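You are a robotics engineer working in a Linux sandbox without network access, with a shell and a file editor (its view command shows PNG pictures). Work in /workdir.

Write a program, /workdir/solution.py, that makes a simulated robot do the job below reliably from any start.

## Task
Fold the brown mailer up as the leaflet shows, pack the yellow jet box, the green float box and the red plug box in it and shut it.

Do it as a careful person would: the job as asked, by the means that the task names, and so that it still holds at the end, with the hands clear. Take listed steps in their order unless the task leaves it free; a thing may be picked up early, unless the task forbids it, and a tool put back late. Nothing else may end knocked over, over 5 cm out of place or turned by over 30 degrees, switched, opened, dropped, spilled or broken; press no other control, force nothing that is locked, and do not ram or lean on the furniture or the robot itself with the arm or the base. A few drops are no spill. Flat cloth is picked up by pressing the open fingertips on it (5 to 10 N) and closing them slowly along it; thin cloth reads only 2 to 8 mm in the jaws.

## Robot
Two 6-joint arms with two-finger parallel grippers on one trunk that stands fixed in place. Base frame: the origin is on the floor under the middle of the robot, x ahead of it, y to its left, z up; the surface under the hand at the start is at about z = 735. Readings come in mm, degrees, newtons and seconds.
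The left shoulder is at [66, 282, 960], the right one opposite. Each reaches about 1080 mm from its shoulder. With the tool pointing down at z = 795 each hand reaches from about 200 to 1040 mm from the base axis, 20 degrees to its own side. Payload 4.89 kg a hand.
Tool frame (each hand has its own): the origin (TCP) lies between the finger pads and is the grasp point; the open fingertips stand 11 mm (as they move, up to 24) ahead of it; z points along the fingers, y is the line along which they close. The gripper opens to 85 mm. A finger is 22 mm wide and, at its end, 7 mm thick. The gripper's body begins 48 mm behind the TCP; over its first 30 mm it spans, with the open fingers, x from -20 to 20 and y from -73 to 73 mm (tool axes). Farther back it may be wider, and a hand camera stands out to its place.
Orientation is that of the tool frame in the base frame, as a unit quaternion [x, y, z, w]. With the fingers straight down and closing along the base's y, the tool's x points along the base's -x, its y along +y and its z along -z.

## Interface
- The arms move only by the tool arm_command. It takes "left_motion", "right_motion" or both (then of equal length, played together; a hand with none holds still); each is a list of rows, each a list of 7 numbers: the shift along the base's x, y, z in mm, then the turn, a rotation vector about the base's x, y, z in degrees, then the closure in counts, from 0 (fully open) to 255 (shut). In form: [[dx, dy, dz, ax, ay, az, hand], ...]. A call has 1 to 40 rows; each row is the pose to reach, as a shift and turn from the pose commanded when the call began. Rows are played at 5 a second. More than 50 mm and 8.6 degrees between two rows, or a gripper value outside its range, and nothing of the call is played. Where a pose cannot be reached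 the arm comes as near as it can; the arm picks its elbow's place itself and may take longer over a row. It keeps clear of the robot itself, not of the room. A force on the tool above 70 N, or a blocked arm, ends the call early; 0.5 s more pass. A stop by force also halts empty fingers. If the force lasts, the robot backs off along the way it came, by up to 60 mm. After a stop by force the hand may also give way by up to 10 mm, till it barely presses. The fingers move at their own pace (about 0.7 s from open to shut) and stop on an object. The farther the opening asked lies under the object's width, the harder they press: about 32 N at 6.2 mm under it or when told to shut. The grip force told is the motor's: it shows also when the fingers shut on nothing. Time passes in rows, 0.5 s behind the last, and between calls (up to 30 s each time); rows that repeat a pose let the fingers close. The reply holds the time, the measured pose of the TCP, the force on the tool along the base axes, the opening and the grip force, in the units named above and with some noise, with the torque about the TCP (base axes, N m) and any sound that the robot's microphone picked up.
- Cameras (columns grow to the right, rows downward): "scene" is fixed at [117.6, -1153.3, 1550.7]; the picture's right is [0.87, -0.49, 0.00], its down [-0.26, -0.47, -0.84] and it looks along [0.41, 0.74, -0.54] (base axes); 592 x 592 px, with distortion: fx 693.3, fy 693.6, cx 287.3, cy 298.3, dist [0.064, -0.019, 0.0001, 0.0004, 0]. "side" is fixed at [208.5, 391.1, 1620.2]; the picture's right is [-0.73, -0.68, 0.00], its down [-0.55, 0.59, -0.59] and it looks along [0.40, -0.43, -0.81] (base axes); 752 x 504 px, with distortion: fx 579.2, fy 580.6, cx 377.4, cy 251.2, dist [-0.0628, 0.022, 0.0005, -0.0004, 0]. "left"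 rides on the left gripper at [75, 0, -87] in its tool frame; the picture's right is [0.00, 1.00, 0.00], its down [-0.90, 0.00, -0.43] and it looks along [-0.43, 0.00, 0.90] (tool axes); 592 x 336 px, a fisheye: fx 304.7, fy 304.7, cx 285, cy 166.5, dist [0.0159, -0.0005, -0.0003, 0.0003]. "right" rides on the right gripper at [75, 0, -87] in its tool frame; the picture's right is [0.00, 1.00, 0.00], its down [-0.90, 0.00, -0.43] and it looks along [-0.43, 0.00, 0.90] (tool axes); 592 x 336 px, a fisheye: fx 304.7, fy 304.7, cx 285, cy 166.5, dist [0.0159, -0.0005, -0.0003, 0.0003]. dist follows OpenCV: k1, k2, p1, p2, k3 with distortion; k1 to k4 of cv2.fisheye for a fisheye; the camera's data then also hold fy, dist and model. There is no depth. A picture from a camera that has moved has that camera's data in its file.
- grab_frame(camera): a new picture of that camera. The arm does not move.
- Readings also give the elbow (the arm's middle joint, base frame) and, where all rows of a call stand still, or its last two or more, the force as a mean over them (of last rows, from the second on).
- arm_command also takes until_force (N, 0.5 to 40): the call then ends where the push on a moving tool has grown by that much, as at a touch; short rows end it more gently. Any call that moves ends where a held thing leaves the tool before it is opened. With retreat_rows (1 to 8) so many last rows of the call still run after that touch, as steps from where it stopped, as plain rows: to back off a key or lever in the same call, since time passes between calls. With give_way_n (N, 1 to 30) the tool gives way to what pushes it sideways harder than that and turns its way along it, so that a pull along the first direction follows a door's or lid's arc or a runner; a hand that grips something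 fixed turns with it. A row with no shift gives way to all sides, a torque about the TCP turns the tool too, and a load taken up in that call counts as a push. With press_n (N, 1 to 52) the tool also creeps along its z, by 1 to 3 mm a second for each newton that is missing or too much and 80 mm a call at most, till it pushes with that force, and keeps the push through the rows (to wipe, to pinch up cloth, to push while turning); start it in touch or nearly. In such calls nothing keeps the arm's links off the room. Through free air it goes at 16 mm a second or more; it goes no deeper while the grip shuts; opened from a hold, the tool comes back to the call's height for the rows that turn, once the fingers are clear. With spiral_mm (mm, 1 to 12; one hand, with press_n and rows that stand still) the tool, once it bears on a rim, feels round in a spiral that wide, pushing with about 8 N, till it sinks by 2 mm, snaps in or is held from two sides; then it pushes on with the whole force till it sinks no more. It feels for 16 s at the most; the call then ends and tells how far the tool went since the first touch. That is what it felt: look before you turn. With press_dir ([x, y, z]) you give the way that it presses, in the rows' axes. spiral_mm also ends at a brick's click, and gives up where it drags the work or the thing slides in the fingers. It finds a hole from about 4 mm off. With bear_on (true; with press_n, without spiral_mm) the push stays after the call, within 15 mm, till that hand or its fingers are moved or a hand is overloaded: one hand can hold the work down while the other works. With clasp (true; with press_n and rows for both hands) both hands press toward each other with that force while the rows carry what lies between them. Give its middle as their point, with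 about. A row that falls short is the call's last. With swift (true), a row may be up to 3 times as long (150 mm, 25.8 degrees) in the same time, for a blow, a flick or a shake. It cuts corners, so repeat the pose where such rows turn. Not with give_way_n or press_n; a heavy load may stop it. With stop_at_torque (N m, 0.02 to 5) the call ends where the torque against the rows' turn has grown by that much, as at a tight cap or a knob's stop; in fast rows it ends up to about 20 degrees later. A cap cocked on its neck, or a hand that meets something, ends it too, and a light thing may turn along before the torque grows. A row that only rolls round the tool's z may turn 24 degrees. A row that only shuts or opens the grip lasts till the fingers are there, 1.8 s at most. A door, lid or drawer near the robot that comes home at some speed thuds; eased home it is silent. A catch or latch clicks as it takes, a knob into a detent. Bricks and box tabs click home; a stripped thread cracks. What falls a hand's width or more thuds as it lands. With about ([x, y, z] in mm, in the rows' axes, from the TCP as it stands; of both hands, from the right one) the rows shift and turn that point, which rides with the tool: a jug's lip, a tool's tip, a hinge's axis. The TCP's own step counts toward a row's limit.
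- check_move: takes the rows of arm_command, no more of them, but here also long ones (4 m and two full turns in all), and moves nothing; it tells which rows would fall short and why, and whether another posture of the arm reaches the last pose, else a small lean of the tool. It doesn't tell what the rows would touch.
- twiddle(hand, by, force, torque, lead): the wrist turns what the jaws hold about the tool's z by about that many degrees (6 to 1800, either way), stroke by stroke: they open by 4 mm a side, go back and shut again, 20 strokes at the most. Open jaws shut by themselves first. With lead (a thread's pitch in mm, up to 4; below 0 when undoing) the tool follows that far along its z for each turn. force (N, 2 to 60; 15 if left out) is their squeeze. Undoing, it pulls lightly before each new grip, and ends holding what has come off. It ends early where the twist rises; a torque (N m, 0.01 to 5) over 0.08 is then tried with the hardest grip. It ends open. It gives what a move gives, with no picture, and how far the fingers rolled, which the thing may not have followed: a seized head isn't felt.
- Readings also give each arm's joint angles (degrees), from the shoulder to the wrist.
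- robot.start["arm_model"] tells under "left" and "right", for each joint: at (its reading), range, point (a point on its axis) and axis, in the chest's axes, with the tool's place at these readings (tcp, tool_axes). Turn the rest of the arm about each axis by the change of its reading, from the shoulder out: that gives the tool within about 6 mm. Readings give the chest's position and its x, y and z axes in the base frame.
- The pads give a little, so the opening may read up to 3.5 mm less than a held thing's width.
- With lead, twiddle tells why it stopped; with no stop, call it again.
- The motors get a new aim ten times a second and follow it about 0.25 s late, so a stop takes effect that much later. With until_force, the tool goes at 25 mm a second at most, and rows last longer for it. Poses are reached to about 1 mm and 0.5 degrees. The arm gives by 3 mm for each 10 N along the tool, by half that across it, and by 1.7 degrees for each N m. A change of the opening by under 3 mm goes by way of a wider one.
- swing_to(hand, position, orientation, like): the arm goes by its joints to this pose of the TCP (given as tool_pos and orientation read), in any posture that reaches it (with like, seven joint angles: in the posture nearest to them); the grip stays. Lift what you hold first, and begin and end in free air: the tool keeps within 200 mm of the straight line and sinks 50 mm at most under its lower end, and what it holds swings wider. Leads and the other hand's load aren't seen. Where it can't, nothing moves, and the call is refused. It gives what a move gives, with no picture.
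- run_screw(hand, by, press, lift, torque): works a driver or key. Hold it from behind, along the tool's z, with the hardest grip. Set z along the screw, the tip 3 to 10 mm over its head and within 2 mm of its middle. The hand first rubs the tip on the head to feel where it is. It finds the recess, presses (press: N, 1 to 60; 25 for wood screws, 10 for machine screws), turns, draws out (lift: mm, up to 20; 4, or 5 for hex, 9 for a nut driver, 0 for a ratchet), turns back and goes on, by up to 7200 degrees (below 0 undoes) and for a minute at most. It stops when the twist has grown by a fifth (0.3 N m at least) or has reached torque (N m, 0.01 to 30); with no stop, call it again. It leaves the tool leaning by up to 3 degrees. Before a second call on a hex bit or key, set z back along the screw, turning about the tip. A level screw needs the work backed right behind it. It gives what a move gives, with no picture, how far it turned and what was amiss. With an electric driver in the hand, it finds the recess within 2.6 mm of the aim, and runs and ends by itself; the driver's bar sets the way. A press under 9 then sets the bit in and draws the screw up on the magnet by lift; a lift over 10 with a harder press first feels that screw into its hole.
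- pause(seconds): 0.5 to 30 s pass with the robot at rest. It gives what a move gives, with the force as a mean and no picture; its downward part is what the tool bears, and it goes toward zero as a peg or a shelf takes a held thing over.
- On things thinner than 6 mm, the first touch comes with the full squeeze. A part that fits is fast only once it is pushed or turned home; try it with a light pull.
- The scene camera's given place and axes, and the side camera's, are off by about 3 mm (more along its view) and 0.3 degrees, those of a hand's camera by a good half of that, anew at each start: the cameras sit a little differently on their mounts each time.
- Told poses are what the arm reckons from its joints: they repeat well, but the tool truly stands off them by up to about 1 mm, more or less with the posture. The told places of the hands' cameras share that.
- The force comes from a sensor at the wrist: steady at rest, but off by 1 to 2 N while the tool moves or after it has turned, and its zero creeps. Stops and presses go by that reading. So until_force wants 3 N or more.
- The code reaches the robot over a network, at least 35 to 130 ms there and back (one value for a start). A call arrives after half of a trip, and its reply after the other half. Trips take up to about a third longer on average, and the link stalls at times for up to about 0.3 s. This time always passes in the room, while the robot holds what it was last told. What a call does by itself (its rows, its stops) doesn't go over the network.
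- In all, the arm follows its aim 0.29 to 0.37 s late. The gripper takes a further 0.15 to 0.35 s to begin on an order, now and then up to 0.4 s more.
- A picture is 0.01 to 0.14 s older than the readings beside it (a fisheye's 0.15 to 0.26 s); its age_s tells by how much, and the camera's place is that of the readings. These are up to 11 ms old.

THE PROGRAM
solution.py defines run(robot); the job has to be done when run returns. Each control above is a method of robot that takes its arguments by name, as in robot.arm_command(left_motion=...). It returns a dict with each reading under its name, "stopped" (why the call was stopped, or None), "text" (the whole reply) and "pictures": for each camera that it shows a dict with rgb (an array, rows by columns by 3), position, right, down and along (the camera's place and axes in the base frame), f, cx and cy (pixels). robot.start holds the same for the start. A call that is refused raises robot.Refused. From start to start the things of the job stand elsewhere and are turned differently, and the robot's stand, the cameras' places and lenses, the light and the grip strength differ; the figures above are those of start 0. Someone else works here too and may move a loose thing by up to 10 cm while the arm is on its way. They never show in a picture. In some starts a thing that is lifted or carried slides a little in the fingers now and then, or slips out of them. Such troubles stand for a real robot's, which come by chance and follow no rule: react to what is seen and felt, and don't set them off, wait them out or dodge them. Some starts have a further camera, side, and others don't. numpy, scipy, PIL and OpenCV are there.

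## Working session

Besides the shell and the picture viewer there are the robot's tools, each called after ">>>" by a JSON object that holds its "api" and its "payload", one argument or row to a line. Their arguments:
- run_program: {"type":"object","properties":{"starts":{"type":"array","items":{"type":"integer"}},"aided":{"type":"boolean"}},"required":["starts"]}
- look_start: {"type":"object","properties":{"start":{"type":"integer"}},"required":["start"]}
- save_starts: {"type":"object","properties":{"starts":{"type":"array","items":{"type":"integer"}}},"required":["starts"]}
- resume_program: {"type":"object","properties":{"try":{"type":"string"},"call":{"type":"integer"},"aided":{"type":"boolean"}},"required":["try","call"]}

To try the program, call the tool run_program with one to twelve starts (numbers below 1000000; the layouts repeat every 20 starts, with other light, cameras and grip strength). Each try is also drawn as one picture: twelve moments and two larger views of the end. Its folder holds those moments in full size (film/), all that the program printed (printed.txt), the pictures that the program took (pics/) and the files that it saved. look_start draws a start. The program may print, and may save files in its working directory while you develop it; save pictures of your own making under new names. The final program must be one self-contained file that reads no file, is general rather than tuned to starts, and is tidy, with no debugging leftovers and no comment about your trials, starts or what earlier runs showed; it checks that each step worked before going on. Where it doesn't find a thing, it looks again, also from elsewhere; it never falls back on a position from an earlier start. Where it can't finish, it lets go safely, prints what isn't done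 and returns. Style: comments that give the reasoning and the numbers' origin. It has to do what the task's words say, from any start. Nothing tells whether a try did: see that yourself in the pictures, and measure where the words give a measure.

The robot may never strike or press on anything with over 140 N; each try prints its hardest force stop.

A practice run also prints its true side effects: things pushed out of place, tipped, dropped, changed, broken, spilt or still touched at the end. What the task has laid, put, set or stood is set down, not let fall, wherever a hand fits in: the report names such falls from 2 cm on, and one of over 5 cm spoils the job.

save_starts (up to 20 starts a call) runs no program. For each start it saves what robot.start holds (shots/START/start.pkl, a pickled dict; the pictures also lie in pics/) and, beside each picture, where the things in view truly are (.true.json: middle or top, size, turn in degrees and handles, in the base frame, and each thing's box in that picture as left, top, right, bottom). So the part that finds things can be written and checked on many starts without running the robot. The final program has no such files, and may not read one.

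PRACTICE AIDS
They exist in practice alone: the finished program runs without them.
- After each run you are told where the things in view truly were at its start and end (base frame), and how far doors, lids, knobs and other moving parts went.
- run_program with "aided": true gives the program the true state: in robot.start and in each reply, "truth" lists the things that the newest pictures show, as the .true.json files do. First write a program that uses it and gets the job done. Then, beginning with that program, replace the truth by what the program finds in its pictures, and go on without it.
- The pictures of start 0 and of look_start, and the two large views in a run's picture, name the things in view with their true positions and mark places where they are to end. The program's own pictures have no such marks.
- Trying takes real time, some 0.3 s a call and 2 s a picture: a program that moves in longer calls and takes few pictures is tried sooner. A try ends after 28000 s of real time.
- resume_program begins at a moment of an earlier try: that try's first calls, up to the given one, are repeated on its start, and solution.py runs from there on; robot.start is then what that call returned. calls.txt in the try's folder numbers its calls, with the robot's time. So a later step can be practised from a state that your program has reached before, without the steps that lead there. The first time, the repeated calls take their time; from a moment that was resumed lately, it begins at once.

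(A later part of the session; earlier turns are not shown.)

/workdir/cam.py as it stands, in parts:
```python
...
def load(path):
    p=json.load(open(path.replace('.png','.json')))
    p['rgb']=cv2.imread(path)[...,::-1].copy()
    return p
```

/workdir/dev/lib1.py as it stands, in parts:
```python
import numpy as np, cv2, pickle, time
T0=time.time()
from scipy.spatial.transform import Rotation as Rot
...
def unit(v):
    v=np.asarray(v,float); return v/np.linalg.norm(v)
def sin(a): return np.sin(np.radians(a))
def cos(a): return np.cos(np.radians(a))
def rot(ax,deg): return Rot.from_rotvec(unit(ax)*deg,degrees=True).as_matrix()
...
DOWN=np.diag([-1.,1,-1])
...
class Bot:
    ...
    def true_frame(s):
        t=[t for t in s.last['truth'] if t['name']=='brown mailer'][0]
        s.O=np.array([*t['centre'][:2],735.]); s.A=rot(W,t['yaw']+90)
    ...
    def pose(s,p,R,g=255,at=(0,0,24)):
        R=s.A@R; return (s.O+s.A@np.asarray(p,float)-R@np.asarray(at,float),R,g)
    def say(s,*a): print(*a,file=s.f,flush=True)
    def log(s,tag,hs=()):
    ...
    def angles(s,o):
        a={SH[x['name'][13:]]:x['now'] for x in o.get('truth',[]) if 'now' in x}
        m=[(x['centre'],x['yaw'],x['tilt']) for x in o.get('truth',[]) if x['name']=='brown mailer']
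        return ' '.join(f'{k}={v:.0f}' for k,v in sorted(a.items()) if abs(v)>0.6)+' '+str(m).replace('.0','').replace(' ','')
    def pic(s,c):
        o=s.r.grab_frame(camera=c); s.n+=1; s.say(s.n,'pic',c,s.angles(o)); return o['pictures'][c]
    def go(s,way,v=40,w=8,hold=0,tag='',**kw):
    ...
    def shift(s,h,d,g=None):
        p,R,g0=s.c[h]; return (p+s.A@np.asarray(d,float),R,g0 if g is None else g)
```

>>> {"api": "run_program", "payload": {
  "starts": [0,4],
  "aided": true
}}

```text
start 0: the program ran to its end; ended at 28 s after 16 calls; force stops 0; side effects: parts mailer is still touched; picture: runs/006_start0/film.png
truly, at the start (base frame, mm): brown mailer middle [636.0, -62.0, 736.0], turned -79.0 degrees; yellow jet box middle [610.0, 318.0, 743.0], turned 139.0 degrees; brown mailer inside top [640.0, -62.0, 738.0], turned -79.0 degrees; green float box middle [765.0, 219.0, 747.0], turned -18.0 degrees; red plug box middle [721.0, -391.0, 746.0], turned 62.0 degrees; brown mailer right inner wall middle [671.0, -251.0, 736.0], turned to 0.0 degrees (shut 90.0, open 0.0); brown mailer right wall top middle [664.0, -217.0, 736.0], turned to 0.0 degrees (shut 90.0, open 0.0); brown mailer right outer wall middle [658.0, -181.0, 736.0], turned to -0.0 degrees (shut 90.0, open 0.0); brown mailer right front ear middle [572.0, -185.0, 736.0], turned to -0.0 degrees (shut 90.0, open 0.0); brown mailer right back ear middle [739.0, -154.0, 736.0], turned to 0.0 degrees (shut 90.0, open 0.0); brown mailer front wall middle [551.0, -78.0, 736.0], turned to 0.0 degrees (shut 90.0, open 0.0); brown mailer right lid wing middle [823.0, -130.0, 736.0], turned to 0.0 degrees (shut 90.0, open 0.0); brown mailer left inner wall middle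 [601.0, 127.0, 736.0], turned to 0.0 degrees (shut 90.0, open 0.0); brown mailer back wall middle [721.0, -46.0, 736.0], turned to -0.0 degrees (shut 90.0, open 0.0); mailer leaflet middle [903.0, -438.0, 868.0], turned -84.0 degrees; brown mailer left wall top middle [607.0, 92.0, 736.0], turned to 0.0 degrees (shut 90.0, open 0.0)
truly, at the end (base frame, mm): brown mailer middle [637.0, -63.0, 736.0], turned -79.0 degrees; yellow jet box middle [610.0, 318.0, 743.0], turned 139.0 degrees; brown mailer inside top [641.0, -62.0, 738.0], turned -79.0 degrees; green float box middle [765.0, 219.0, 747.0], turned -18.0 degrees; red plug box middle [721.0, -391.0, 746.0], turned 62.0 degrees; brown mailer left back ear middle [700.0, 60.0, 737.0], turned to 0.0 degrees (shut 90.0, open 0.0); brown mailer left outer wall middle [614.0, 56.0, 736.0], turned to 0.0 degrees (shut 90.0, open 0.0); brown mailer back wall middle [722.0, -46.0, 737.0], turned to 0.0 degrees (shut 90.0, open 0.0); brown mailer left wall top middle [607.0, 91.0, 737.0], turned to -0.0 degrees (shut 90.0, open 0.0); brown mailer right inner wall middle [673.0, -250.0, 753.0], turned to -0.8 degrees (shut 90.0, open 0.0); brown mailer right wall top middle [666.0, -216.0, 745.0], turned to 7.8 degrees (shut 90.0, open 0.0); brown mailer left front ear middle [533.0, 28.0, 737.0], turned to 0.0 degrees (shut 90.0, open 0.0); brown mailer left inner wall middle [601.0, 126.0, 737.0], turned to -0.0 degrees (shut 90.0, open 0.0); brown mailer front wall middle [552.0, -79.0, 737.0], turned to 0.2 degrees (shut 90.0, open 0.0); brown mailer left lid wing middle [786.0, 69.0, 737.0], turned to 0.0 degrees (shut 90.0, open 0.0); brown mailer right outer wall middle [660.0, -181.0, 740.0], turned to 6.7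 degrees (shut 90.0, open 0.0)
truly, parts that move: brown mailer right inner wall turns from 90 (shut) to 0 (open) degrees: 0 at the start, -0.8 to 14.3 on the way, -0.8 at the end; brown mailer right wall top turns from 90 (shut) to 0 (open) degrees: 0 at the start, 0 to 28.4 on the way, 7.8 at the end; brown mailer right outer wall turns from 90 (shut) to 0 (open) degrees: -0 at the start, -0 to 29.4 on the way, 6.7 at the end; brown mailer right front ear turns from 90 (shut) to 0 (open) degrees: -0 at the start, -0 to -0 on the way, -0 at the end; brown mailer right back ear turns from 90 (shut) to 0 (open) degrees: 0 at the start, 0 to 0 on the way, 0 at the end; brown mailer front wall turns from 90 (shut) to 0 (open) degrees: 0 at the start, 0 to 0.2 on the way, 0.2 at the end; brown mailer right lid wing turns from 90 (shut) to 0 (open) degrees: 0 at the start, 0 to 0 on the way, 0 at the end; brown mailer left inner wall turns from 90 (shut) to 0 (open) degrees: 0 at the start, 0 to 0 on the way, -0 at the end

start 4: the program ran to its end; ended at 34 s after 17 calls; force stops 0; side effects: parts mailer is still touched; picture: runs/006_start4/film.png
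truly, at the start (base frame, mm): brown mailer middle [562.0, -25.0, 736.0], turned -94.0 degrees; yellow jet box middle [810.0, 238.0, 743.0], turned -166.0 degrees; brown mailer inside top [566.0, -26.0, 738.0], turned -94.0 degrees; green float box middle [646.0, 343.0, 747.0], turned 105.0 degrees; red plug box middle [647.0, -239.0, 746.0], turned 112.0 degrees; brown mailer left inner wall middle [576.0, 166.0, 736.0], turned to 0.0 degrees (shut 90.0, open 0.0); brown mailer left wall top middle [573.0, 131.0, 736.0], turned to 0.0 degrees (shut 90.0, open 0.0); brown mailer right outer wall middle [553.0, -146.0, 736.0], turned to -0.0 degrees (shut 90.0, open 0.0); brown mailer right wall top middle [550.0, -182.0, 736.0], turned to 0.0 degrees (shut 90.0, open 0.0); brown mailer right front ear middle [469.0, -127.0, 736.0], turned to -0.0 degrees (shut 90.0, open 0.0); brown mailer right inner wall middle [547.0, -217.0, 736.0], turned to 0.0 degrees (shut 90.0, open 0.0); brown mailer right back ear middle [638.0, -140.0, 736.0], turned to 0.0 degrees (shut 90.0, open 0.0); brown mailer left outer wall middle [571.0, 95.0, 736.0], turned to -0.0 degrees (shut 90.0, open 0.0); brown mailer left back ear middle [655.0, 77.0, 736.0], turned to 0.0 degrees (shut 90.0, open 0.0); brown mailer front wall middle [476.0, -19.0, 736.0], turned to -0.0 degrees (shut 90.0, open 0.0); brown mailer back wall middle [648.0, -32.0, 736.0], turned to -0.0 degrees (shut 90.0, open 0.0)
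truly, at the end (base frame, mm): brown mailer middle [565.0, -27.0, 736.0], turned -92.0 degrees; yellow jet box middle [810.0, 238.0, 743.0], turned -166.0 degrees; brown mailer inside top [569.0, -27.0, 738.0], turned -92.0 degrees; green float box middle [646.0, 343.0, 747.0], turned 105.0 degrees; red plug box middle [647.0, -239.0, 746.0], turned 112.0 degrees; brown mailer front wall middle [502.0, -25.0, 767.0], turned to 73.0 degrees (shut 90.0, open 0.0); brown mailer left outer wall middle [570.0, 94.0, 737.0], turned to 0.1 degrees (shut 90.0, open 0.0); brown mailer left back ear middle [655.0, 78.0, 737.0], turned to 0.1 degrees (shut 90.0, open 0.0); brown mailer right front ear middle [497.0, -133.0, 766.0], turned to -2.1 degrees (shut 90.0, open 0.0); brown mailer back wall middle [652.0, -31.0, 737.0], turned to 0.0 degrees (shut 90.0, open 0.0); brown mailer left wall top middle [572.0, 130.0, 737.0], turned to -0.0 degrees (shut 90.0, open 0.0); brown mailer left front ear middle [506.0, 84.0, 766.0], turned to -2.1 degrees (shut 90.0, open 0.0); brown mailer left inner wall middle [573.0, 165.0, 737.0], turned to -0.0 degrees (shut 90.0, open 0.0); brown mailer right outer wall middle [561.0, -148.0, 737.0], turned to 0.0 degrees (shut 90.0, open 0.0); brown mailer left lid wing middle [741.0, 67.0, 737.0], turned to 0.0 degrees (shut 90.0, open 0.0); brown mailer lid middle [737.0, -34.0, 737.0], turned to -0.0 degrees (shut 90.0, open 0.0)
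truly, parts that move: brown mailer left inner wall turns from 90 (shut) to 0 (open) degrees: 0 at the start, 0 to 0 on the way, -0 at the end; brown mailer left wall top turns from 90 (shut) to 0 (open) degrees: 0 at the start, 0 to 0 on the way, -0 at the end; brown mailer right outer wall turns from 90 (shut) to 0 (open) degrees: -0 at the start, -0 to -0 on the way, 0 at the end; brown mailer right wall top turns from 90 (shut) to 0 (open) degrees: 0 at the start, 0 to 0 on the way, -0 at the end; brown mailer right front ear turns from 90 (shut) to 0 (open) degrees: -0 at the start, -15.7 to -0 on the way, -2.1 at the end; brown mailer right inner wall turns from 90 (shut) to 0 (open) degrees: 0 at the start, 0 to 0 on the way, 0 at the end; brown mailer right back ear turns from 90 (shut) to 0 (open) degrees: 0 at the start, 0 to 0 on the way, 0 at the end; brown mailer left outer wall turns from 90 (shut) to 0 (open) degrees: -0 at the start, -0 to 0.6 on the way, 0.1 at the end
```

```bash
cd /workdir; cat runs/00[67]*/log.txt | cut -c1-200
```

```text
1  t=2.8/5 | l tip[35.1,50.0,100.0] e[0.2,-0.0,0.0] F[-0.7,-1.1,-0.1] o0.0 | r tip[-0.0,-149.8,200.1] e[-0.0,0.2,0.1] F[0.4,-0.7,0.1] o85.3  [([636,-62,736],-79,0)]
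2 pic right  [([636,-62,736],-79,0)]
3  t=5.2/12 | l tip[35.8,49.1,3.9] e[0.8,-0.6,9.7] F[-3.5,-0.8,21.1] o0.0 | r tip[-135.7,-49.9,0.0] e[-0.6,0.1,0.5] F[0.5,-0.4,0.1] o0.0  [([636,-63,736],-79,0)]
4 edge t=7.0/17 | r tip[-129.1,-50.5,0.1] e[-1.9,-0.6,0.6] F[-4.6,-0.1,2.3] o0.0  [([637,-63,736],-79,0)]
5 lift t=8.6/23 | r tip[-123.6,-49.6,21.6] e[-0.3,0.4,0.2] F[-0.3,-0.3,-0.2] o0.0  [([637,-63,736],-79,0)]
6 lift t=10.1/27 | r tip[-113.3,-50.2,41.0] e[-0.8,-0.2,0.4] F[-0.1,-0.5,-0.2] o0.0  [([637,-63,736],-79,0)]
7 lift t=11.7/32 | r tip[-96.7,-50.1,54.9] e[-0.6,-0.1,-0.0] F[-0.1,-0.4,-0.2] o0.0  [([637,-63,736],-79,0)]
8 off t=12.7/36 | r tip[-103.1,-50.0,66.4] e[-0.5,0.0,0.2] F[0.5,-0.4,0.0] o0.0  [([637,-63,736],-79,0)]
9  t=16.7/48 | r tip[-0.8,-238.8,0.3] e[-0.7,0.1,0.8] F[2.3,-1.3,-0.6] o0.0  [([637,-63,736],-79,0)]
10 edge t=18.5/54 | r tip[-0.6,-235.0,0.0] e[-0.6,-2.6,0.5] F[1.8,-7.3,-0.3] o0.0  [([637,-63,736],-79,0)]
11 lift t=20.0/61 | r tip[-0.6,-232.0,23.2] e[-0.6,-1.9,0.5] F[1.0,-6.5,-0.6] o0.0 Ri=7 Ro=3 Rt=8 [([637,-63,736],-79,0)]
12 lift t=21.6/66 | r tip[-0.5,-224.2,45.7] e[-0.5,-0.9,0.7] F[2.3,-5.4,0.1] o0.0 Ri=12 Ro=8 Rt=13 [([637,-63,736],-79,0)]
13 lift t=23.2/71 | r tip[-0.5,-213.6,66.3] e[-0.5,-1.1,0.9] F[2.2,-4.7,-0.6] o0.0 Ri=14 Ro=16 Rt=15 [([637,-63,736],-79,0)]
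14 lift t=24.8/76 | r tip[-0.6,-198.3,83.8] e[-0.6,-0.3,0.7] F[2.8,-3.7,-0.1] o0.0 Ri=14 Ro=22 Rt=23 [([637,-63,736],-79,0)]
15 lift t=26.3/82 | r tip[-0.3,-181.3,97.9] e[-0.3,-0.6,0.5] F[3.0,-3.6,-0.1] o0.0 Ri=14 Ro=29 Rt=28 [([637,-63,736],-79,0)]
16 off t=28.2/88 | r tip[0.1,-192.7,111.0] e[0.1,-0.3,-0.3] F[2.7,-1.0,-1.0] o0.0 Ri=-1 Ro=7 Rt=8 [([637,-63,736],-79,0)]
1  t=2.3/4 | l tip[34.2,50.0,100.0] e[-0.9,-0.0,-0.1] F[0.4,0.6,-0.2] o0.0 | r tip[-0.6,-150.1,200.0] e[-0.5,-0.2,0.0] F[0.4,-0.1,0.1] o85.2  [([562,-25,736],-94,0)]
2 pic right  [([562,-25,736],-94,0)]
3  t=5.3/12 | l tip[35.2,49.7,4.1] e[0.1,-0.2,7.9] F[-3.8,-0.3,20.2] o0.0 | r tip[-116.5,-50.2,-18.7] e[-0.2,-0.2,0.3] F[-0.4,1.4,-0.4] o0.0 F=1 [([562,-26,736],-94,0)]
4 to0 t=6.6/17 | r tip[-118.4,-50.1,-8.2] e[-0.9,-0.2,-0.6] F[-0.1,1.0,-2.5] o0.0 F=8 [([562,-26,737],-94,0)]
5 to10 t=7.9/21 | r tip[-117.2,-50.4,0.9] e[-0.5,-0.4,-1.1] F[-0.8,0.8,-3.2] o0.0 B=1 F=12 [([562,-26,738],-94,1)]
6 to20 t=9.2/25 | r tip[-115.1,-50.7,10.8] e[-0.8,-0.7,-0.3] F[-1.6,0.0,-3.8] o0.0 B=3 F=17 [([563,-26,739],-94,3)]
7 to30 t=10.5/29 | r tip[-111.1,-50.3,19.8] e[-1.0,-0.3,-0.1] F[-2.3,-0.6,-3.7] o0.0 B=2 F=26 [([563,-26,739],-94,2)]
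8 back t=12.0/35 | r tip[-116.6,-49.8,-18.3] e[-0.4,0.2,0.7] F[0.4,1.0,-0.1] o0.0 F=9 [([563,-26,736],-94,0)]
9 to60 t=14.1/42 | r tip[-91.7,-51.3,40.0] e[-1.6,-1.3,0.1] F[-2.8,0.1,-2.8] o0.0 F=55 [([564,-27,737],-93,0)]
10 back t=16.0/48 | r tip[-114.9,-50.1,-25.9] e[-0.7,-0.1,0.5] F[0.6,1.2,-0.4] o0.0 F=25 [([564,-27,736],-93,0)]
11 to90 t=18.3/57 | r tip[-63.9,-50.0,48.2] e[-1.4,-0.1,0.8] F[-2.8,1.7,0.2] o0.0 F=85 [([565,-27,736],-92,0)]
12 back t=20.2/62 | r tip[-117.8,-50.0,3.0] e[-1.1,-0.0,1.0] F[0.3,1.2,-0.1] o0.0 F=41 [([565,-27,736],-92,0)]
13 to120 t=22.5/69 | r tip[-36.1,-50.0,41.4] e[-1.2,-0.0,1.4] F[-1.6,2.0,2.4] o0.0 F=116 [([565,-27,736],-92,0)]
14 back t=24.4/76 | r tip[-105.1,-50.1,27.9] e[-0.5,-0.1,0.1] F[0.4,1.1,0.2] o0.0 F=58 [([565,-27,736],-92,0)]
15 to150 t=26.7/84 | r tip[-18.1,-49.7,26.6] e[-3.3,0.2,6.7] F[-9.7,0.4,16.1] o0.0 F=143 Lfe=-16 Rfe=-16 [([565,-27,736],-92,0)]
16 back t=28.6/90 | r tip[-81.7,-50.7,44.5] e[-0.4,-0.7,0.4] F[0.5,0.9,-0.2] o0.0 F=73 Lfe=-2 Rfe=-2 [([565,-27,736],-92,0)]
16 pause t=34.2/105 F=73 Lfe=-2 Rfe=-2 [([565,-27,736],-92,0)]
```

```bash
cd /workdir; cat > dev/e4.py <<'E'
def run(robot):
    b=Bot(robot); b.O=np.array([562,-25,735.]); b.A=rot(W,-4)
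    RR=DOWN; at=(-11,0,24)
    def arc(a,be=40,r=55): return b.pose([-54-r*cos(a),-50,-.5+r*sin(a)],rot(V,-be)@RR,at=at)
    b.c[Rt]=arc(120)
    b.last=robot.pause(seconds=15); b.log('pause',[Rt])
    b.go({Rt:[arc(a) for a in (100,80,60,45)]},hold=2,tag=f'back')
    b.go({Rt:[arc(a) for a in (60,80,100,120,120,100,80,60)*4]+[arc(45)]},hold=2,tag=f'rep')
    b.true_frame()
    RE=rot(U,40)@rot(W,90)@DOWN
    def e(u,v,w=30): return b.pose([-54+u,-85.2-v,w],RE)
    b.go({Rt:[b.shift(Rt,[-10,-20,20]),e(-45,38)]},hold=2,tag='pre')
    for u,v,w in [(-10,38,30),(10,36,30),(25,25,30),(35,10,32),(32,-8,38),(20,-20,42),(5,-24,42),(-8,-24,38),(-18,-24,33)]:
        b.go({Rt:e(u,v,w)},v=10,tag='ear')
    b.pic('scene')
    b.go({Rt:[e(0,-24,60),e(0,-24,95)]},hold=2,tag='off')
    b.pic('scene')
E
cat dev/lib1.py dev/e4.py > solution.py
```

```text
(no output)
```

>>> {"api": "resume_program", "payload": {
  "try": "006_start4",
  "call": 13,
  "aided": true
}}

```text
start 4: the program ran to its end; ended at 64 s after 16 calls; force stops 0; side effects: parts mailer is still touched; picture: runs/007_start4/film.png
truly, at the start (base frame, mm): brown mailer middle [562.0, -25.0, 736.0], turned -94.0 degrees; yellow jet box middle [810.0, 238.0, 743.0], turned -166.0 degrees; brown mailer inside top [566.0, -26.0, 738.0], turned -94.0 degrees; green float box middle [646.0, 343.0, 747.0], turned 105.0 degrees; red plug box middle [647.0, -239.0, 746.0], turned 112.0 degrees; brown mailer left inner wall middle [576.0, 166.0, 736.0], turned to 0.0 degrees (shut 90.0, open 0.0); brown mailer left wall top middle [573.0, 131.0, 736.0], turned to 0.0 degrees (shut 90.0, open 0.0); brown mailer right outer wall middle [553.0, -146.0, 736.0], turned to -0.0 degrees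 (shut 90.0, open 0.0); brown mailer right wall top middle [550.0, -182.0, 736.0], turned to 0.0 degrees (shut 90.0, open 0.0); brown mailer right front ear middle [469.0, -127.0, 736.0], turned to -0.0 degrees (shut 90.0, open 0.0); brown mailer right inner wall middle [547.0, -217.0, 736.0], turned to 0.0 degrees (shut 90.0, open 0.0); brown mailer right back ear middle [638.0, -140.0, 736.0], turned to 0.0 degrees (shut 90.0, open 0.0); brown mailer left outer wall middle [571.0, 95.0, 736.0], turned to -0.0 degrees (shut 90.0, open 0.0); brown mailer left back ear middle [655.0, 77.0, 736.0], turned to 0.0 degrees (shut 90.0, open 0.0); brown mailer front wall middle [476.0, -19.0, 736.0], turned to -0.0 degrees (shut 90.0, open 0.0); brown mailer back wall middle [648.0, -32.0, 736.0], turned to -0.0 degrees (shut 90.0, open 0.0)
truly, at the end (base frame, mm): brown mailer middle [565.0, -27.0, 736.0], turned -92.0 degrees; yellow jet box middle [810.0, 238.0, 743.0], turned -166.0 degrees; brown mailer inside top [569.0, -27.0, 738.0], turned -92.0 degrees; green float box middle [646.0, 343.0, 747.0], turned 105.0 degrees; red plug box middle [647.0, -239.0, 746.0], turned 112.0 degrees; brown mailer left outer wall middle [570.0, 94.0, 737.0], turned to 0.4 degrees (shut 90.0, open 0.0); brown mailer left back ear middle [655.0, 78.0, 737.0], turned to 0.1 degrees (shut 90.0, open 0.0); brown mailer right front ear middle [508.0, -114.0, 776.0], turned to 80.9 degrees (shut 90.0, open 0.0); brown mailer back wall middle [652.0, -30.0, 737.0], turned to 0.0 degrees (shut 90.0, open 0.0); brown mailer left wall top middle [572.0, 130.0, 737.0], turned to -0.0 degrees (shut 90.0, open 0.0); brown mailer left front ear middle [497.0, 84.0, 761.0], turned to 0.0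 degrees (shut 90.0, open 0.0); brown mailer front wall middle [492.0, -24.0, 762.0], turned to 53.0 degrees (shut 90.0, open 0.0); brown mailer right outer wall middle [561.0, -148.0, 737.0], turned to 0.0 degrees (shut 90.0, open 0.0); brown mailer left inner wall middle [573.0, 165.0, 737.0], turned to -0.0 degrees (shut 90.0, open 0.0); brown mailer left lid wing middle [741.0, 67.0, 737.0], turned to 0.0 degrees (shut 90.0, open 0.0); brown mailer right wall top middle [559.0, -184.0, 737.0], turned to -0.0 degrees (shut 90.0, open 0.0)
truly, parts that move: brown mailer left inner wall turns from 90 (shut) to 0 (open) degrees: 0 at the start, 0 to 0 on the way, -0 at the end; brown mailer left wall top turns from 90 (shut) to 0 (open) degrees: 0 at the start, 0 to 0 on the way, -0 at the end; brown mailer right outer wall turns from 90 (shut) to 0 (open) degrees: -0 at the start, -0 to -0 on the way, 0 at the end; brown mailer right wall top turns from 90 (shut) to 0 (open) degrees: 0 at the start, 0 to 0 on the way, -0 at the end; brown mailer right front ear turns from 90 (shut) to 0 (open) degrees: -0 at the start, -0 to 151.8 on the way, 80.9 at the end; brown mailer right inner wall turns from 90 (shut) to 0 (open) degrees: 0 at the start, 0 to 0 on the way, -0 at the end; brown mailer right back ear turns from 90 (shut) to 0 (open) degrees: 0 at the start, 0 to 0 on the way, 0 at the end; brown mailer left outer wall turns from 90 (shut) to 0 (open) degrees: -0 at the start, -0 to 0.6 on the way, 0.4 at the end
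```

```bash
cd /workdir; cat runs/007*/log.txt | cut -c1-200; ls runs/007*/pics/*.png
```

```text
0 pause t=38.1/100 | r tip[-36.0,-50.4,40.8] e[-1.1,-0.4,0.8] F[-0.8,1.5,2.0] o0.0 F=116 [([565,-27,736],-92,0)]
1 back t=40.0/105 | r tip[-101.9,-50.4,31.4] e[-0.5,-0.4,0.1] F[0.6,1.1,0.0] o0.0 F=68 [([565,-27,736],-92,0)]
2 rep t=47.7/124 | r tip[-102.0,-49.9,32.4] e[-0.6,0.1,1.1] F[0.6,1.2,-0.2] o0.0 F=68 [([565,-27,736],-92,0)]
3 pre t=51.4/134 | r tip[-99.5,-123.3,30.2] e[-0.5,-0.0,0.2] F[0.6,3.2,1.2] o0.0 F=68 [([565,-27,736],-92,0)]
4 ear t=52.9/138 | r tip[-64.9,-122.9,30.7] e[-0.9,0.4,0.7] F[-0.9,2.5,2.0] o0.0 F=80 Rfe=15 [([565,-27,736],-92,0)]
5 ear t=54.2/141 | r tip[-44.9,-121.0,30.3] e[-0.9,0.3,0.3] F[-0.3,2.9,1.6] o0.0 F=87 Rfe=34 [([565,-27,736],-92,0)]
6 ear t=55.3/144 | r tip[-29.3,-109.9,30.8] e[-0.3,0.3,0.8] F[-0.5,2.2,2.0] o0.0 F=87 Rfe=64 [([566,-27,736],-92,0)]
7 ear t=56.4/147 | r tip[-19.4,-95.8,32.8] e[-0.4,-0.5,0.8] F[0.1,2.1,1.7] o0.0 F=82 Rfe=89 [([566,-27,736],-92,0)]
8 ear t=57.5/150 | r tip[-21.8,-77.7,38.4] e[0.1,-0.4,0.4] F[0.9,2.0,1.9] o0.0 F=72 Rfe=113 [([566,-27,736],-92,0)]
9 ear t=58.6/153 | r tip[-33.9,-65.6,42.4] e[0.1,-0.3,0.4] F[1.4,2.1,1.6] o0.0 F=61 Rfe=129 [([566,-27,736],-92,0)]
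10 ear t=59.7/157 | r tip[-49.8,-61.5,43.1] e[-0.8,-0.3,1.1] F[1.3,2.7,1.8] o0.0 F=49 Rfe=137 [([565,-27,736],-92,0)]
11 ear t=60.8/160 | r tip[-62.6,-61.3,38.4] e[-0.7,-0.1,0.4] F[2.2,2.5,2.0] o0.0 F=45 Rfe=148 [([565,-27,736],-92,0)]
12 ear t=61.9/163 | r tip[-72.4,-61.7,33.6] e[-0.5,-0.4,0.6] F[3.1,2.9,3.3] o0.0 F=32 Rfe=152 [([565,-27,736],-92,0)]
13 pic scene F=32 Rfe=152 [([565,-27,736],-92,0)]
14 off t=63.5/169 | r tip[-54.8,-61.5,95.8] e[-0.9,-0.2,0.8] F[0.4,3.2,2.0] o0.0 F=53 Rfe=81 [([565,-27,736],-92,0)]
15 pic scene F=53 Rfe=81 [([565,-27,736],-92,0)]
runs/007_start4/pics/036_scene.png
runs/007_start4/pics/038_scene.png
```

```bash
cd /workdir; sed -i "s/{k}={v:.0f}/{k}={v:.{DIG}f}/; s/^T0=time.time()/T0=time.time(); DIG=0/" dev/lib1.py; cat > dev/e4.py <<'E'
DIG=1
def run(robot):
    b=Bot(robot); b.O=np.array([562,-25,735.]); b.A=rot(W,-4)
    import os; b.say(os.listdir('/workdir/runs')[:3])
    RR=DOWN; at=(-11,0,24)
    def arc(a,be=40,r=55): return b.pose([-54-r*cos(a),-50,-.5+r*sin(a)],rot(V,-be)@RR,at=at)
    b.c[Rt]=arc(120)
    for t in (2,4,8,16,30):
        b.last=robot.pause(seconds=t); b.log(f'pause{t}',[Rt])
        b.go({Rt:[arc(a) for a in (90,60,50)]},hold=2,tag=f'back')
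        if t<30: b.go({Rt:[arc(a) for a in (60,90,120)]},tag=f'to')
    for t in (2,10):
        b.last=robot.pause(seconds=t); b.log(f'pause{t}',[Rt])
E
cat dev/lib1.py dev/e4.py > solution.py
```

```text
(no output)
```

>>> {"api": "resume_program", "payload": {
  "try": "006_start4",
  "call": 13,
  "aided": true
}}

```text
start 4: the program ran to its end; ended at 113 s after 16 calls; force stops 0; side effects: parts mailer is still touched; picture: runs/008_start4/film.png
truly, at the start (base frame, mm): brown mailer middle [562.0, -25.0, 736.0], turned -94.0 degrees; yellow jet box middle [810.0, 238.0, 743.0], turned -166.0 degrees; brown mailer inside top [566.0, -26.0, 738.0], turned -94.0 degrees; green float box middle [646.0, 343.0, 747.0], turned 105.0 degrees; red plug box middle [647.0, -239.0, 746.0], turned 112.0 degrees; brown mailer left inner wall middle [576.0, 166.0, 736.0], turned to 0.0 degrees (shut 90.0, open 0.0); brown mailer left wall top middle [573.0, 131.0, 736.0], turned to 0.0 degrees (shut 90.0, open 0.0); brown mailer right outer wall middle [553.0, -146.0, 736.0], turned to -0.0 degrees (shut 90.0, open 0.0); brown mailer right wall top middle [550.0, -182.0, 736.0], turned to 0.0 degrees (shut 90.0, open 0.0); brown mailer right front ear middle [469.0, -127.0, 736.0], turned to -0.0 degrees (shut 90.0, open 0.0); brown mailer right inner wall middle [547.0, -217.0, 736.0], turned to 0.0 degrees (shut 90.0, open 0.0); brown mailer right back ear middle [638.0, -140.0, 736.0], turned to 0.0 degrees (shut 90.0, open 0.0); brown mailer left outer wall middle [571.0, 95.0, 736.0], turned to -0.0 degrees (shut 90.0, open 0.0); brown mailer left back ear middle [655.0, 77.0, 736.0], turned to 0.0 degrees (shut 90.0, open 0.0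); brown mailer front wall middle [476.0, -19.0, 736.0], turned to -0.0 degrees (shut 90.0, open 0.0); brown mailer back wall middle [648.0, -32.0, 736.0], turned to -0.0 degrees (shut 90.0, open 0.0)
truly, at the end (base frame, mm): brown mailer middle [566.0, -27.0, 736.0], turned -92.0 degrees; yellow jet box middle [810.0, 238.0, 743.0], turned -166.0 degrees; brown mailer inside top [570.0, -27.0, 738.0], turned -92.0 degrees; green float box middle [646.0, 343.0, 747.0], turned 105.0 degrees; red plug box middle [647.0, -239.0, 746.0], turned 112.0 degrees; brown mailer left outer wall middle [570.0, 94.0, 737.0], turned to 0.4 degrees (shut 90.0, open 0.0); brown mailer left back ear middle [655.0, 79.0, 737.0], turned to 0.1 degrees (shut 90.0, open 0.0); brown mailer front wall middle [500.0, -25.0, 766.0], turned to 67.6 degrees (shut 90.0, open 0.0); brown mailer back wall middle [653.0, -30.0, 737.0], turned to 0.0 degrees (shut 90.0, open 0.0); brown mailer right front ear middle [497.0, -134.0, 765.0], turned to -0.0 degrees (shut 90.0, open 0.0); brown mailer left wall top middle [571.0, 130.0, 737.0], turned to -0.0 degrees (shut 90.0, open 0.0); brown mailer left front ear middle [504.0, 84.0, 765.0], turned to 0.0 degrees (shut 90.0, open 0.0); brown mailer left inner wall middle [572.0, 165.0, 737.0], turned to -0.0 degrees (shut 90.0, open 0.0); brown mailer left lid wing middle [741.0, 68.0, 737.0], turned to 0.0 degrees (shut 90.0, open 0.0); brown mailer right outer wall middle [562.0, -148.0, 737.0], turned to -0.0 degrees (shut 90.0, open 0.0); brown mailer lid middle [737.0, -33.0, 737.0], turned to -0.0 degrees (shut 90.0, open 0.0)
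truly, parts that move: brown mailer left inner wall turns from 90 (shut) to 0 (open) degrees: 0 at the start, 0 to 0 on the way, -0 at the end; brown mailer left wall top turns from 90 (shut) to 0 (open) degrees: 0 at the start, 0 to 0 on the way, -0 at the end; brown mailer right outer wall turns from 90 (shut) to 0 (open) degrees: -0 at the start, -0 to -0 on the way, -0 at the end; brown mailer right wall top turns from 90 (shut) to 0 (open) degrees: 0 at the start, 0 to 0 on the way, -0 at the end; brown mailer right front ear turns from 90 (shut) to 0 (open) degrees: -0 at the start, -0 to -0 on the way, -0 at the end; brown mailer right inner wall turns from 90 (shut) to 0 (open) degrees: 0 at the start, 0 to 0 on the way, 0 at the end; brown mailer right back ear turns from 90 (shut) to 0 (open) degrees: 0 at the start, 0 to 0 on the way, 0 at the end; brown mailer left outer wall turns from 90 (shut) to 0 (open) degrees: -0 at the start, -0 to 0.4 on the way, 0.4 at the end
```

```bash
cd /workdir; cat runs/008*/log.txt | cut -c1-200
```

```text
['002_start0', '006_start0', '007_start4']
0 pause2 t=25.1/14 | r tip[-36.1,-50.4,40.9] e[-1.2,-0.4,0.9] F[-1.0,1.7,2.1] o0.0 F=115.7 [([565,-27,736],-92,0)]
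1 back t=26.9/19 | r tip[-98.0,-49.8,34.8] e[-0.2,0.2,0.3] F[0.6,1.2,0.1] o0.0 F=63.9 [([565,-27,736],-92,0)]
2 to t=28.1/24 | r tip[-35.9,-49.8,40.1] e[-0.9,0.2,0.2] F[-2.7,1.6,-0.1] o0.0 F=116.6 [([565,-27,736],-92,0)]
2 pause4 t=32.8/37 | r tip[-36.0,-50.3,40.7] e[-1.0,-0.3,0.7] F[-1.7,2.1,0.2] o0.0 F=116.2 [([565,-27,736],-92,0)]
3 back t=34.4/43 | r tip[-98.6,-50.3,35.0] e[-0.8,-0.4,0.5] F[0.5,1.2,0.0] o0.0 F=67.4 [([565,-27,736],-92,0)]
4 to t=35.7/46 | r tip[-36.0,-50.3,40.9] e[-1.0,-0.3,1.0] F[-2.7,1.9,0.0] o0.0 F=115.8 [([565,-27,736],-92,0)]
4 pause8 t=44.3/69 | r tip[-36.1,-50.4,41.2] e[-1.1,-0.4,1.2] F[-1.8,1.3,-0.3] o0.0 F=115.5 [([566,-27,736],-92,0)]
5 back t=46.0/75 | r tip[-98.1,-50.6,35.5] e[-0.3,-0.6,1.0] F[0.7,0.9,-0.2] o0.0 F=67.6 [([566,-27,736],-92,0)]
6 to t=47.4/79 | r tip[-36.2,-50.2,40.7] e[-1.2,-0.2,0.7] F[-2.4,1.4,-0.3] o0.0 F=115.7 [([566,-27,736],-92,0)]
6 pause16 t=64.0/120 | r tip[-36.2,-50.4,41.0] e[-1.2,-0.4,1.0] F[-1.6,1.2,-0.1] o0.0 F=115.2 [([566,-27,736],-92,0)]
7 back t=65.7/125 | r tip[-98.2,-49.6,35.5] e[-0.4,0.4,1.0] F[0.3,1.3,0.0] o0.0 F=67.6 [([566,-27,736],-92,0)]
8 to t=67.0/128 | r tip[-36.0,-50.1,40.7] e[-1.0,-0.1,0.8] F[-2.6,2.0,0.2] o0.0 F=115.5 [([566,-27,736],-92,0)]
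8 pause30 t=97.6/196 | r tip[-36.0,-50.2,41.0] e[-1.0,-0.2,1.0] F[-1.6,1.3,0.2] o0.0 F=114.9 [([566,-27,736],-92,0)]
9 back t=99.3/202 | r tip[-98.6,-50.6,35.0] e[-0.8,-0.6,0.5] F[0.6,1.3,0.1] o0.0 F=67.6 [([566,-27,736],-92,0)]
9 pause2 t=101.9/208 | r tip[-98.6,-50.7,35.1] e[-0.7,-0.7,0.6] F[0.7,1.4,0.1] o0.0 F=67.6 [([566,-27,736],-92,0)]
9 pause10 t=112.5/227 | r tip[-98.6,-50.7,35.1] e[-0.7,-0.7,0.6] F[0.8,1.5,-0.0] o0.0 F=67.6 [([566,-27,736],-92,0)]
```

```bash
cd /workdir
cat > dev/geo.py <<'E'
# name: (parent, hinge point, hinge axis, outline in the flat blank)
def blank_panels():
    P={'base':(None,(0,0),(1,0),[(-54,-88.2),(54,-88.2),(54,88.2),(-54,88.2)]),
       'F':('base',(-54,0),(0,1),[(-54,-85.2),(-54,85.2),(-119.2,85.2),(-119.2,-85.2)]),
       'B':('base',(54,0),(0,-1),[(54,-85.2),(119,-85.2),(119,85.2),(54,85.2)]),
       'Lid':('B',(119,0),(0,-1),[(119,-77.3),(223.5,-77.3),(223.5,77.3),(119,77.3)]),
       'T':('Lid',(223.5,0),(0,-1),[(223.5,-72.5),(258,-72.5),(275,-65),(282.3,-48),(282.3,48),(275,65),(258,72.5),(223.5,72.5)])}
    for n,s in(('L',1),('R',-1)):
        m=lambda pts,k=1:[(k*u,s*v) for u,v in pts]
        ear=[(57.3,85.2),(117,85.2),(115.5,110),(101.4,134.7),(61,134.7),(57.3,131)]
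        P[n+'fe']=('F',(0,s*85.2),(s,0),m(ear,-1)); P[n+'be']=('B',(0,s*85.2),(s,0),m(ear))
        P[n+'o']=('base',(0,s*88.2),(s,0),m([(-55.3,88.2),(55.3,88.2),(55.3,153.2),(-55.3,153.2)]))
        P[n+'t']=(n+'o',(0,s*153.2),(s,0),m([(-51,153.2),(51,153.2),(51,160),(-51,160)]))
        P[n+'i']=(n+'t',(0,s*160),(s,0),m([(-51,160),(51,160),(48,223),(-48,223)]))
        P[n+'w']=('Lid',(0,s*77.3),(s,0),m([(122,77.3),(217,77.3),(197.5,133),(166,133),(150,122),(136,110),(129,99.5),(124,89)]))
    return P
PAN=blank_panels()
def fold(ang):
    T={}
    for n,(par,h,ax,_) in PAN.items():
        if par is None: T[n]=(np.eye(3),np.zeros(3)); continue
        R=rot([*ax,0],ang.get(n,0)); c=np.array([*h,1.5]); Rp,tp=T[par]
        T[n]=(Rp@R,tp+Rp@(c-R@c))
    return T
E
cat > kin.py <<'E'
import numpy as np, pickle, cv2
from scipy.spatial.transform import Rotation as Rot
from scipy.spatial import cKDTree
exec(open('dev/lib1.py').read()); exec(open('dev/geo.py').read())
AM=pickle.load(open('shots/0/start.pkl','rb'))['arm_model']; J=[0,1,3,4,5,6]; CH=np.array([0,0,960.])
def rodr(a,t):
    K=np.array([[0,-a[2],a[1]],[a[2],0,-a[0]],[-a[1],a[0],0]]); return np.eye(3)+np.sin(t)*K+(1-np.cos(t))*K@K
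def fk(h,q):
    m=AM[h]; R=np.eye(3); t=np.zeros(3); P=[];A=[]
    for k,j in enumerate(J):
        a=unit(m['axis'][j]); c=np.array(m['point'][j]); P.append(R@c+t+CH); A.append(R@a)
        r=rodr(a,np.radians(q[k]-m['at'][j])); t=t+R@(c-r@c); R=R@r
    return R@m['tcp']+t+CH,R@np.array(m['tool_axes']).T,np.array(P),np.array(A)
def ik(h,p,R,q):
    q=np.array(q,float); lim=np.array(AM[h]['range'])[J]
    for i in range(40):
        p1,R1,P,A=fk(h,q); e=np.r_[p-p1,200*Rot.from_matrix(R@R1.T).as_rotvec()]
        if np.linalg.norm(e)<.2: break
        Jm=np.vstack([np.cross(A,p1-P).T,200*A.T])
        d=np.degrees(np.linalg.solve(Jm.T@Jm+25*np.eye(6),Jm.T@e)); d*=min(1,15/abs(d).max())
        q=np.clip(q+d,lim[:,0],lim[:,1])
    return q,np.linalg.norm(e)
def Q0(h): return np.array(AM[h]['at'])[J]
def hand_parts(g):
    o=42.6*max(0,1-g/255*1.0); sy=o-5.6; sz=np.sqrt(57.5**2-sy**2); dy=o-42.6; dz=sz-44
    a=np.arctan2(37,44)-np.arctan2(sy,sz); dr=np.array([30.6+31.5*np.cos(a)+4.1*np.sin(a),54.9+31.5*np.sin(a)-4.1*np.cos(a)])
    parts=[]
    def prism(n,pts,hx): parts.append((n,np.array([[x,y,z-138.4] for x in(-hx,hx) for y,z in pts])))
    for s in(1,-1):
        f=lambda pts:[(s*(y+dy),z+dz) for y,z in pts]
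        prism('tip',f([(42.6,149.4),(49.6,149.4),(51,135),(42.6,135)]),11)
        prism('pad',f([(42.6,135),(51,135),(57,118),(57,112),(42.6,112)]),11)
        prism('fol',f([(45,112),(58,116),(74,100),(70,93),(45,100)]),13.5)
        prism('link',f([(45,109),(53,110),(56,101)])+[(s*19,57),(s*8,66)],19.5)
        prism('coup',f([(74,100),(62,98)])+[(s*(dr[0]-6),dr[1]-3),(s*30,50),(s*(dr[0]+6),dr[1]-4),(s*(dr[0]+6),dr[1]+3)],13.5)
    def cyl(n,r0,z0,r1,z1): parts.append((n,np.array([[r*cos(a),r*sin(a),z] for r,z in((r0,z0),(r1,z1)) for a in range(0,360,30)])))
    cyl('body',38,-142,40,-90); prism('body',[(-40,48),(40,48),(25,75),(-25,75)],31); cyl('wrist',42,-290,42,-142)
    c=np.array([75,0,-87.]); al=np.array([-.43,0,.9]); dn=np.array([.9,0,.43])
    parts.append(('cam',np.array([c+al*k+dn*i+V*j for k in(0,-25) for i,j in((-21,-21),(-21,21),(21,21),(21,-21))])))
    return parts
def samp(P,step=4):
    n=len(P)//2; out=[]
    for i in range(n):
        a,b,c,d=P[i],P[(i+1)%n],P[n+i],P[n+(i+1)%n]
        s=np.linspace(0,1,int(np.linalg.norm(b-a)/step)+2)[:,None,None]; t=np.linspace(0,1,int(np.linalg.norm(c-a)/step)+2)[None,:,None]
        out.append(((a*(1-s)+b*s)*(1-t)+(c*(1-s)+d*s)*t).reshape(-1,3))
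    return np.vstack(out)
_hc={}
def hand_pts(g):
    g=int(g)
    if g not in _hc:
        ps=[(n,samp(P,7 if n=='wrist' else 2.5)) for n,P in hand_parts(g)]
        _hc[g]=(np.vstack([p for _,p in ps]),np.concatenate([[n]*len(p) for n,p in ps]))
    return _hc[g]
def panel_dist(pts,n,T):
    R,t=T[n]; q=(pts-t)@R; poly=np.array(PAN[n][3],float); c=poly.mean(0)
    e=np.roll(poly,-1,0)-poly; nn=np.stack([e[:,1],-e[:,0]],1); nn/=np.linalg.norm(nn,axis=1)[:,None]; nn*=np.sign(((poly-c)*nn).sum(1))[:,None]
    d=np.maximum((q[:,:2]@nn.T-(poly*nn).sum(1)).max(1),0)
    return np.hypot(d,np.maximum(abs(q[:,2]-1.5)-1.5,0))
def arm_caps(h,q):
    p,R,P,A=fk(h,q); s=1 if h=='left' else -1; y=A[1]*s
    w2=P[5]-R[:,2]*100
    return [(P[1],P[2]-y*131,58),(P[2],P[3],44),(P[3]+y*10,P[4],42),(P[4]-A[4]*s*15,w2,42),(w2-R[:,2]*15,P[5]+R[:,2]*30,42),(P[0]-W*160,P[0],62)]
def cap_pts(c): return np.vstack([np.linspace(a,b,12) for a,b,r in c]),np.repeat([r for a,b,r in c],12)
class Check:
    def __init__(s,O,yaw=0):
        s.O=np.array(O,float); s.A=rot(W,yaw); s.q={h:Q0(h) for h in(L,Rt)}; s.c={}; s.ims=[]
    pose=Bot.pose
    def at(s,poses,ang,tag='',draw=False,thr=8,quiet=False):
        s.c.update(poses); T=fold(ang); txt=tag; HP={}; C={}
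        for h,(p,R,g) in s.c.items():
            p0,R0,_,_=fk(h,s.q[h]); rv=Rot.from_matrix(R@R0.T).as_rotvec(); n=int(max(np.linalg.norm(p-p0)/60,np.linalg.norm(rv)/.3))+1
            for k in range(1,n+1): s.q[h],e=ik(h,p0+(p-p0)*k/n,Rot.from_rotvec(rv*k/n).as_matrix()@R0,s.q[h])
            pts,nm=hand_pts(g); HP[h]=pts@R.T+p; b=(HP[h]-s.O)@s.A; C[h]=cap_pts(arm_caps(h,s.q[h]))
            txt+=f' |{h[0]}'+(f' q{s.q[h].round().astype(int).tolist()}'.replace(', ',',') if h in poses and not quiet else '')+(f' SHORT{e:.0f}' if e>1 else '')
            for n in PAN:
                d=panel_dist(b,n,T); m=nm!='tip'; i=np.argmin(np.where(m,d,1e9))
                if d[~m].min()<3: txt+=f' {n}*{d[~m].min():.0f}'
                if d[i]<thr: txt+=f' {n}:{nm[i]}{d[i]:.0f}'
            m=nm!='tip'
            if b[m,2].min()<thr: txt+=f' table{b[m,2].min():.0f}'
            z=(C[h][0][12:60,2]-C[h][1][12:60]).min()-735
            if z<40: txt+=f' armlow{z:.0f}'
        if len(HP)==2:
            al={h:(np.vstack([HP[h][::5],C[h][0]]),np.r_[np.zeros(len(HP[h][::5])),C[h][1]]) for h in HP}
            d=cKDTree(HP[L][::3]).query(al[Rt][0])[0]-al[Rt][1]
            d2=np.linalg.norm(C[L][0][:,None]-al[Rt][0][None],axis=2)-C[L][1][:,None]-al[Rt][1][None]
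            d=min(d.min(),d2.min())
            if d<50: txt+=f' HH{d:.0f}'
        print(txt)
        if draw: s.ims.append(s.draw(T,tag))
    def draw(s,T,tag):
        out=[]
        for ex,ey in(((0,-1,0),(0,0,1)),((-1,0,0),(0,0,1)),((0,-1,0),(1,0,0))):
            ex=np.array(ex,float);ey=np.array(ey,float); ez=np.cross(ex,ey); im=np.full((300,330,3),255,np.uint8); items=[]
            for n in PAN: R,t=T[n]; items.append((np.array([[u,v,w] for u,v in PAN[n][3] for w in(0,3)])@R.T+t,(120,190,230)))
            for h,(p,R,g) in s.c.items():
                for n,P in hand_parts(g): items.append(((P@R.T+p-s.O)@s.A,(230,150,150) if h==L else(150,210,150)))
            for P,c in sorted(items,key=lambda x:(x[0]@ez).mean()):
                q=cv2.convexHull(np.stack([165+.7*P@ex,(270 if ey[2] else 190)-.7*P@ey],1).astype(np.float32)); q=(q*8).astype(np.int32)
                o=im.copy(); cv2.fillPoly(o,[q],c,16,3); im=cv2.addWeighted(o,.55,im,.45,0); cv2.polylines(im,[q],True,(60,60,60),1,16,3)
            cv2.putText(im,tag,(3,14),0,.5,(0,0,200)); out.append(im)
        return np.vstack(out)
    def save(s,f='v/a.png'): cv2.imwrite(f,np.hstack(s.ims))
E
cat > dev/e5.py <<'E'
def tool(side=0,fwd=0,yaw=0): return rot(V,-fwd)@rot(U,-side)@rot(W,yaw)@DOWN
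def run(robot):
    b=Bot(robot); b.true_frame(); at=(-11,0,24)
    b.go({L:b.pose([60,120,260],tool(15,0,-90),0),Rt:b.pose([60,-90,200],tool(-50,0,0))},hold=1)
    b.pic(L)
    b.go({Rt:b.pose([60,-90,200],tool(-50,0,90))},hold=1)
    b.pic(L); b.pic('scene')
    def arc(a,r=52): return b.pose([-54-r*cos(a)-1.5*sin(a),35,1.5+r*sin(a)-1.5*cos(a)],tool(np.interp(a,[20,100],[0,12]),np.interp(a,[60,130],[25,10])),at=at)
    b.go({L:[b.pose([-130,50,100],tool(0,25),at=at),b.pose([-125,35,-20],tool(0,25),at=at),arc(-22,58)],Rt:[b.pose([30,-25,100],tool(-35)),b.pose([30,-25,12],tool(-35)),b.pose([30,-25,-5],tool(-35))]})
    b.go({L:[arc(a,np.interp(a,[-20,40],[58,52])) for a in range(-10,131,10)]},tag='front')
    for a in(140,148,156): b.go({L:arc(a)},tag=f'front{a}')
    b.last=robot.pause(seconds=2); b.n+=1; b.log('pause',[L])
    b.go({L:[arc(a,56) for a in range(140,69,-14)]},hold=1,tag='rel')
    def lid(a,r,v=104,off=2.3,yaw=19,side=0): return b.pose([54+r*cos(a)+off*sin(a),v,1.5+r*sin(a)-off*cos(a)],tool(side,0,yaw),at=at)
    b.go({L:[b.pose([-80,100,110],tool()),b.pose([200,130,100],tool(0,0,19)),lid(3,160),lid(0,160)],Rt:[b.pose([30,-25,15],tool(-35)),b.pose([5,-25,15],tool(-35)),b.pose([5,-25,-5],tool(-35))]},tag='pre')
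    b.go({L:lid(0,150)},v=4,hold=1,tag='edge')
    for a0 in(0,25,50,75):
        b.go({L:[lid(a,150,yaw=19*max(cos(a),0),side=a*.15) for a in range(a0+5,a0+26,5)]},tag='lid')
    b.pic('scene')
E
cat dev/lib1.py dev/e5.py > solution.py
python3 - <<'E'
from kin import *
def tool(side=0,fwd=0,yaw=0): return rot(V,-fwd)@rot(U,-side)@rot(W,yaw)@DOWN
b=Check([510,83,735]); at=(-11,0,24)
def arc(a,r=52): return b.pose([-54-r*cos(a)-1.5*sin(a),35,1.5+r*sin(a)-1.5*cos(a)],tool(np.interp(a,[20,100],[0,12]),np.interp(a,[60,130],[25,10])),at=at)
def lid(a,r,v=104,off=2.3,yaw=19,side=0): return b.pose([54+r*cos(a)+off*sin(a),v,1.5+r*sin(a)-off*cos(a)],tool(side,0,yaw),at=at)
b.at({L:b.pose([60,120,260],tool(15,0,-90),0),Rt:b.pose([60,-90,200],tool(-50,0,0))},{})
b.at({Rt:b.pose([60,-90,200],tool(-50,0,90))},{})
b.at({Rt:b.pose([30,-25,6],tool(-35))},{})
for a in(0,90,148): b.at({L:arc(a)},{'F':a},f'F{a}',a>100)
b.at({Rt:b.pose([5,-25,6],tool(-35))},{})
for a in(0,50,75,100): b.at({L:lid(a,154,yaw=19*max(cos(a),0),side=a*.15)},{'F':88,'B':a},f'B{a}',a in(0,100))
b.save()
E
```

```text
 |l q[2,6,104,110,75,-88] |r q[8,21,112,143,41,13]
 |l |r q[8,21,113,143,41,-77]
 |l |r q[21,41,110,165,58,25] base*0
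F0 |l q[33,31,143,196,103,30] F*0 F:pad6 table4 |r base*0
F90 |l q[20,19,140,180,86,19] F*0 F:pad4 |r base*0
F148 |l q[16,23,131,167,81,16] F*0 |r base*0 HH49
 |l |r q[22,40,114,168,58,26] base*0 HH29
B0 |l q[9,43,90,133,90,28] Lw*0 |r base*0
B50 |l q[6,27,98,126,83,19] Lw*0 |r base*0
B75 |l q[5,17,107,125,79,10] Lw*0 |r base*0
B100 |l q[4,9,118,128,75,4] Lw*0 |r base*0 B:body6 Lid:body0 Rbe:body6 Rw:body0
```

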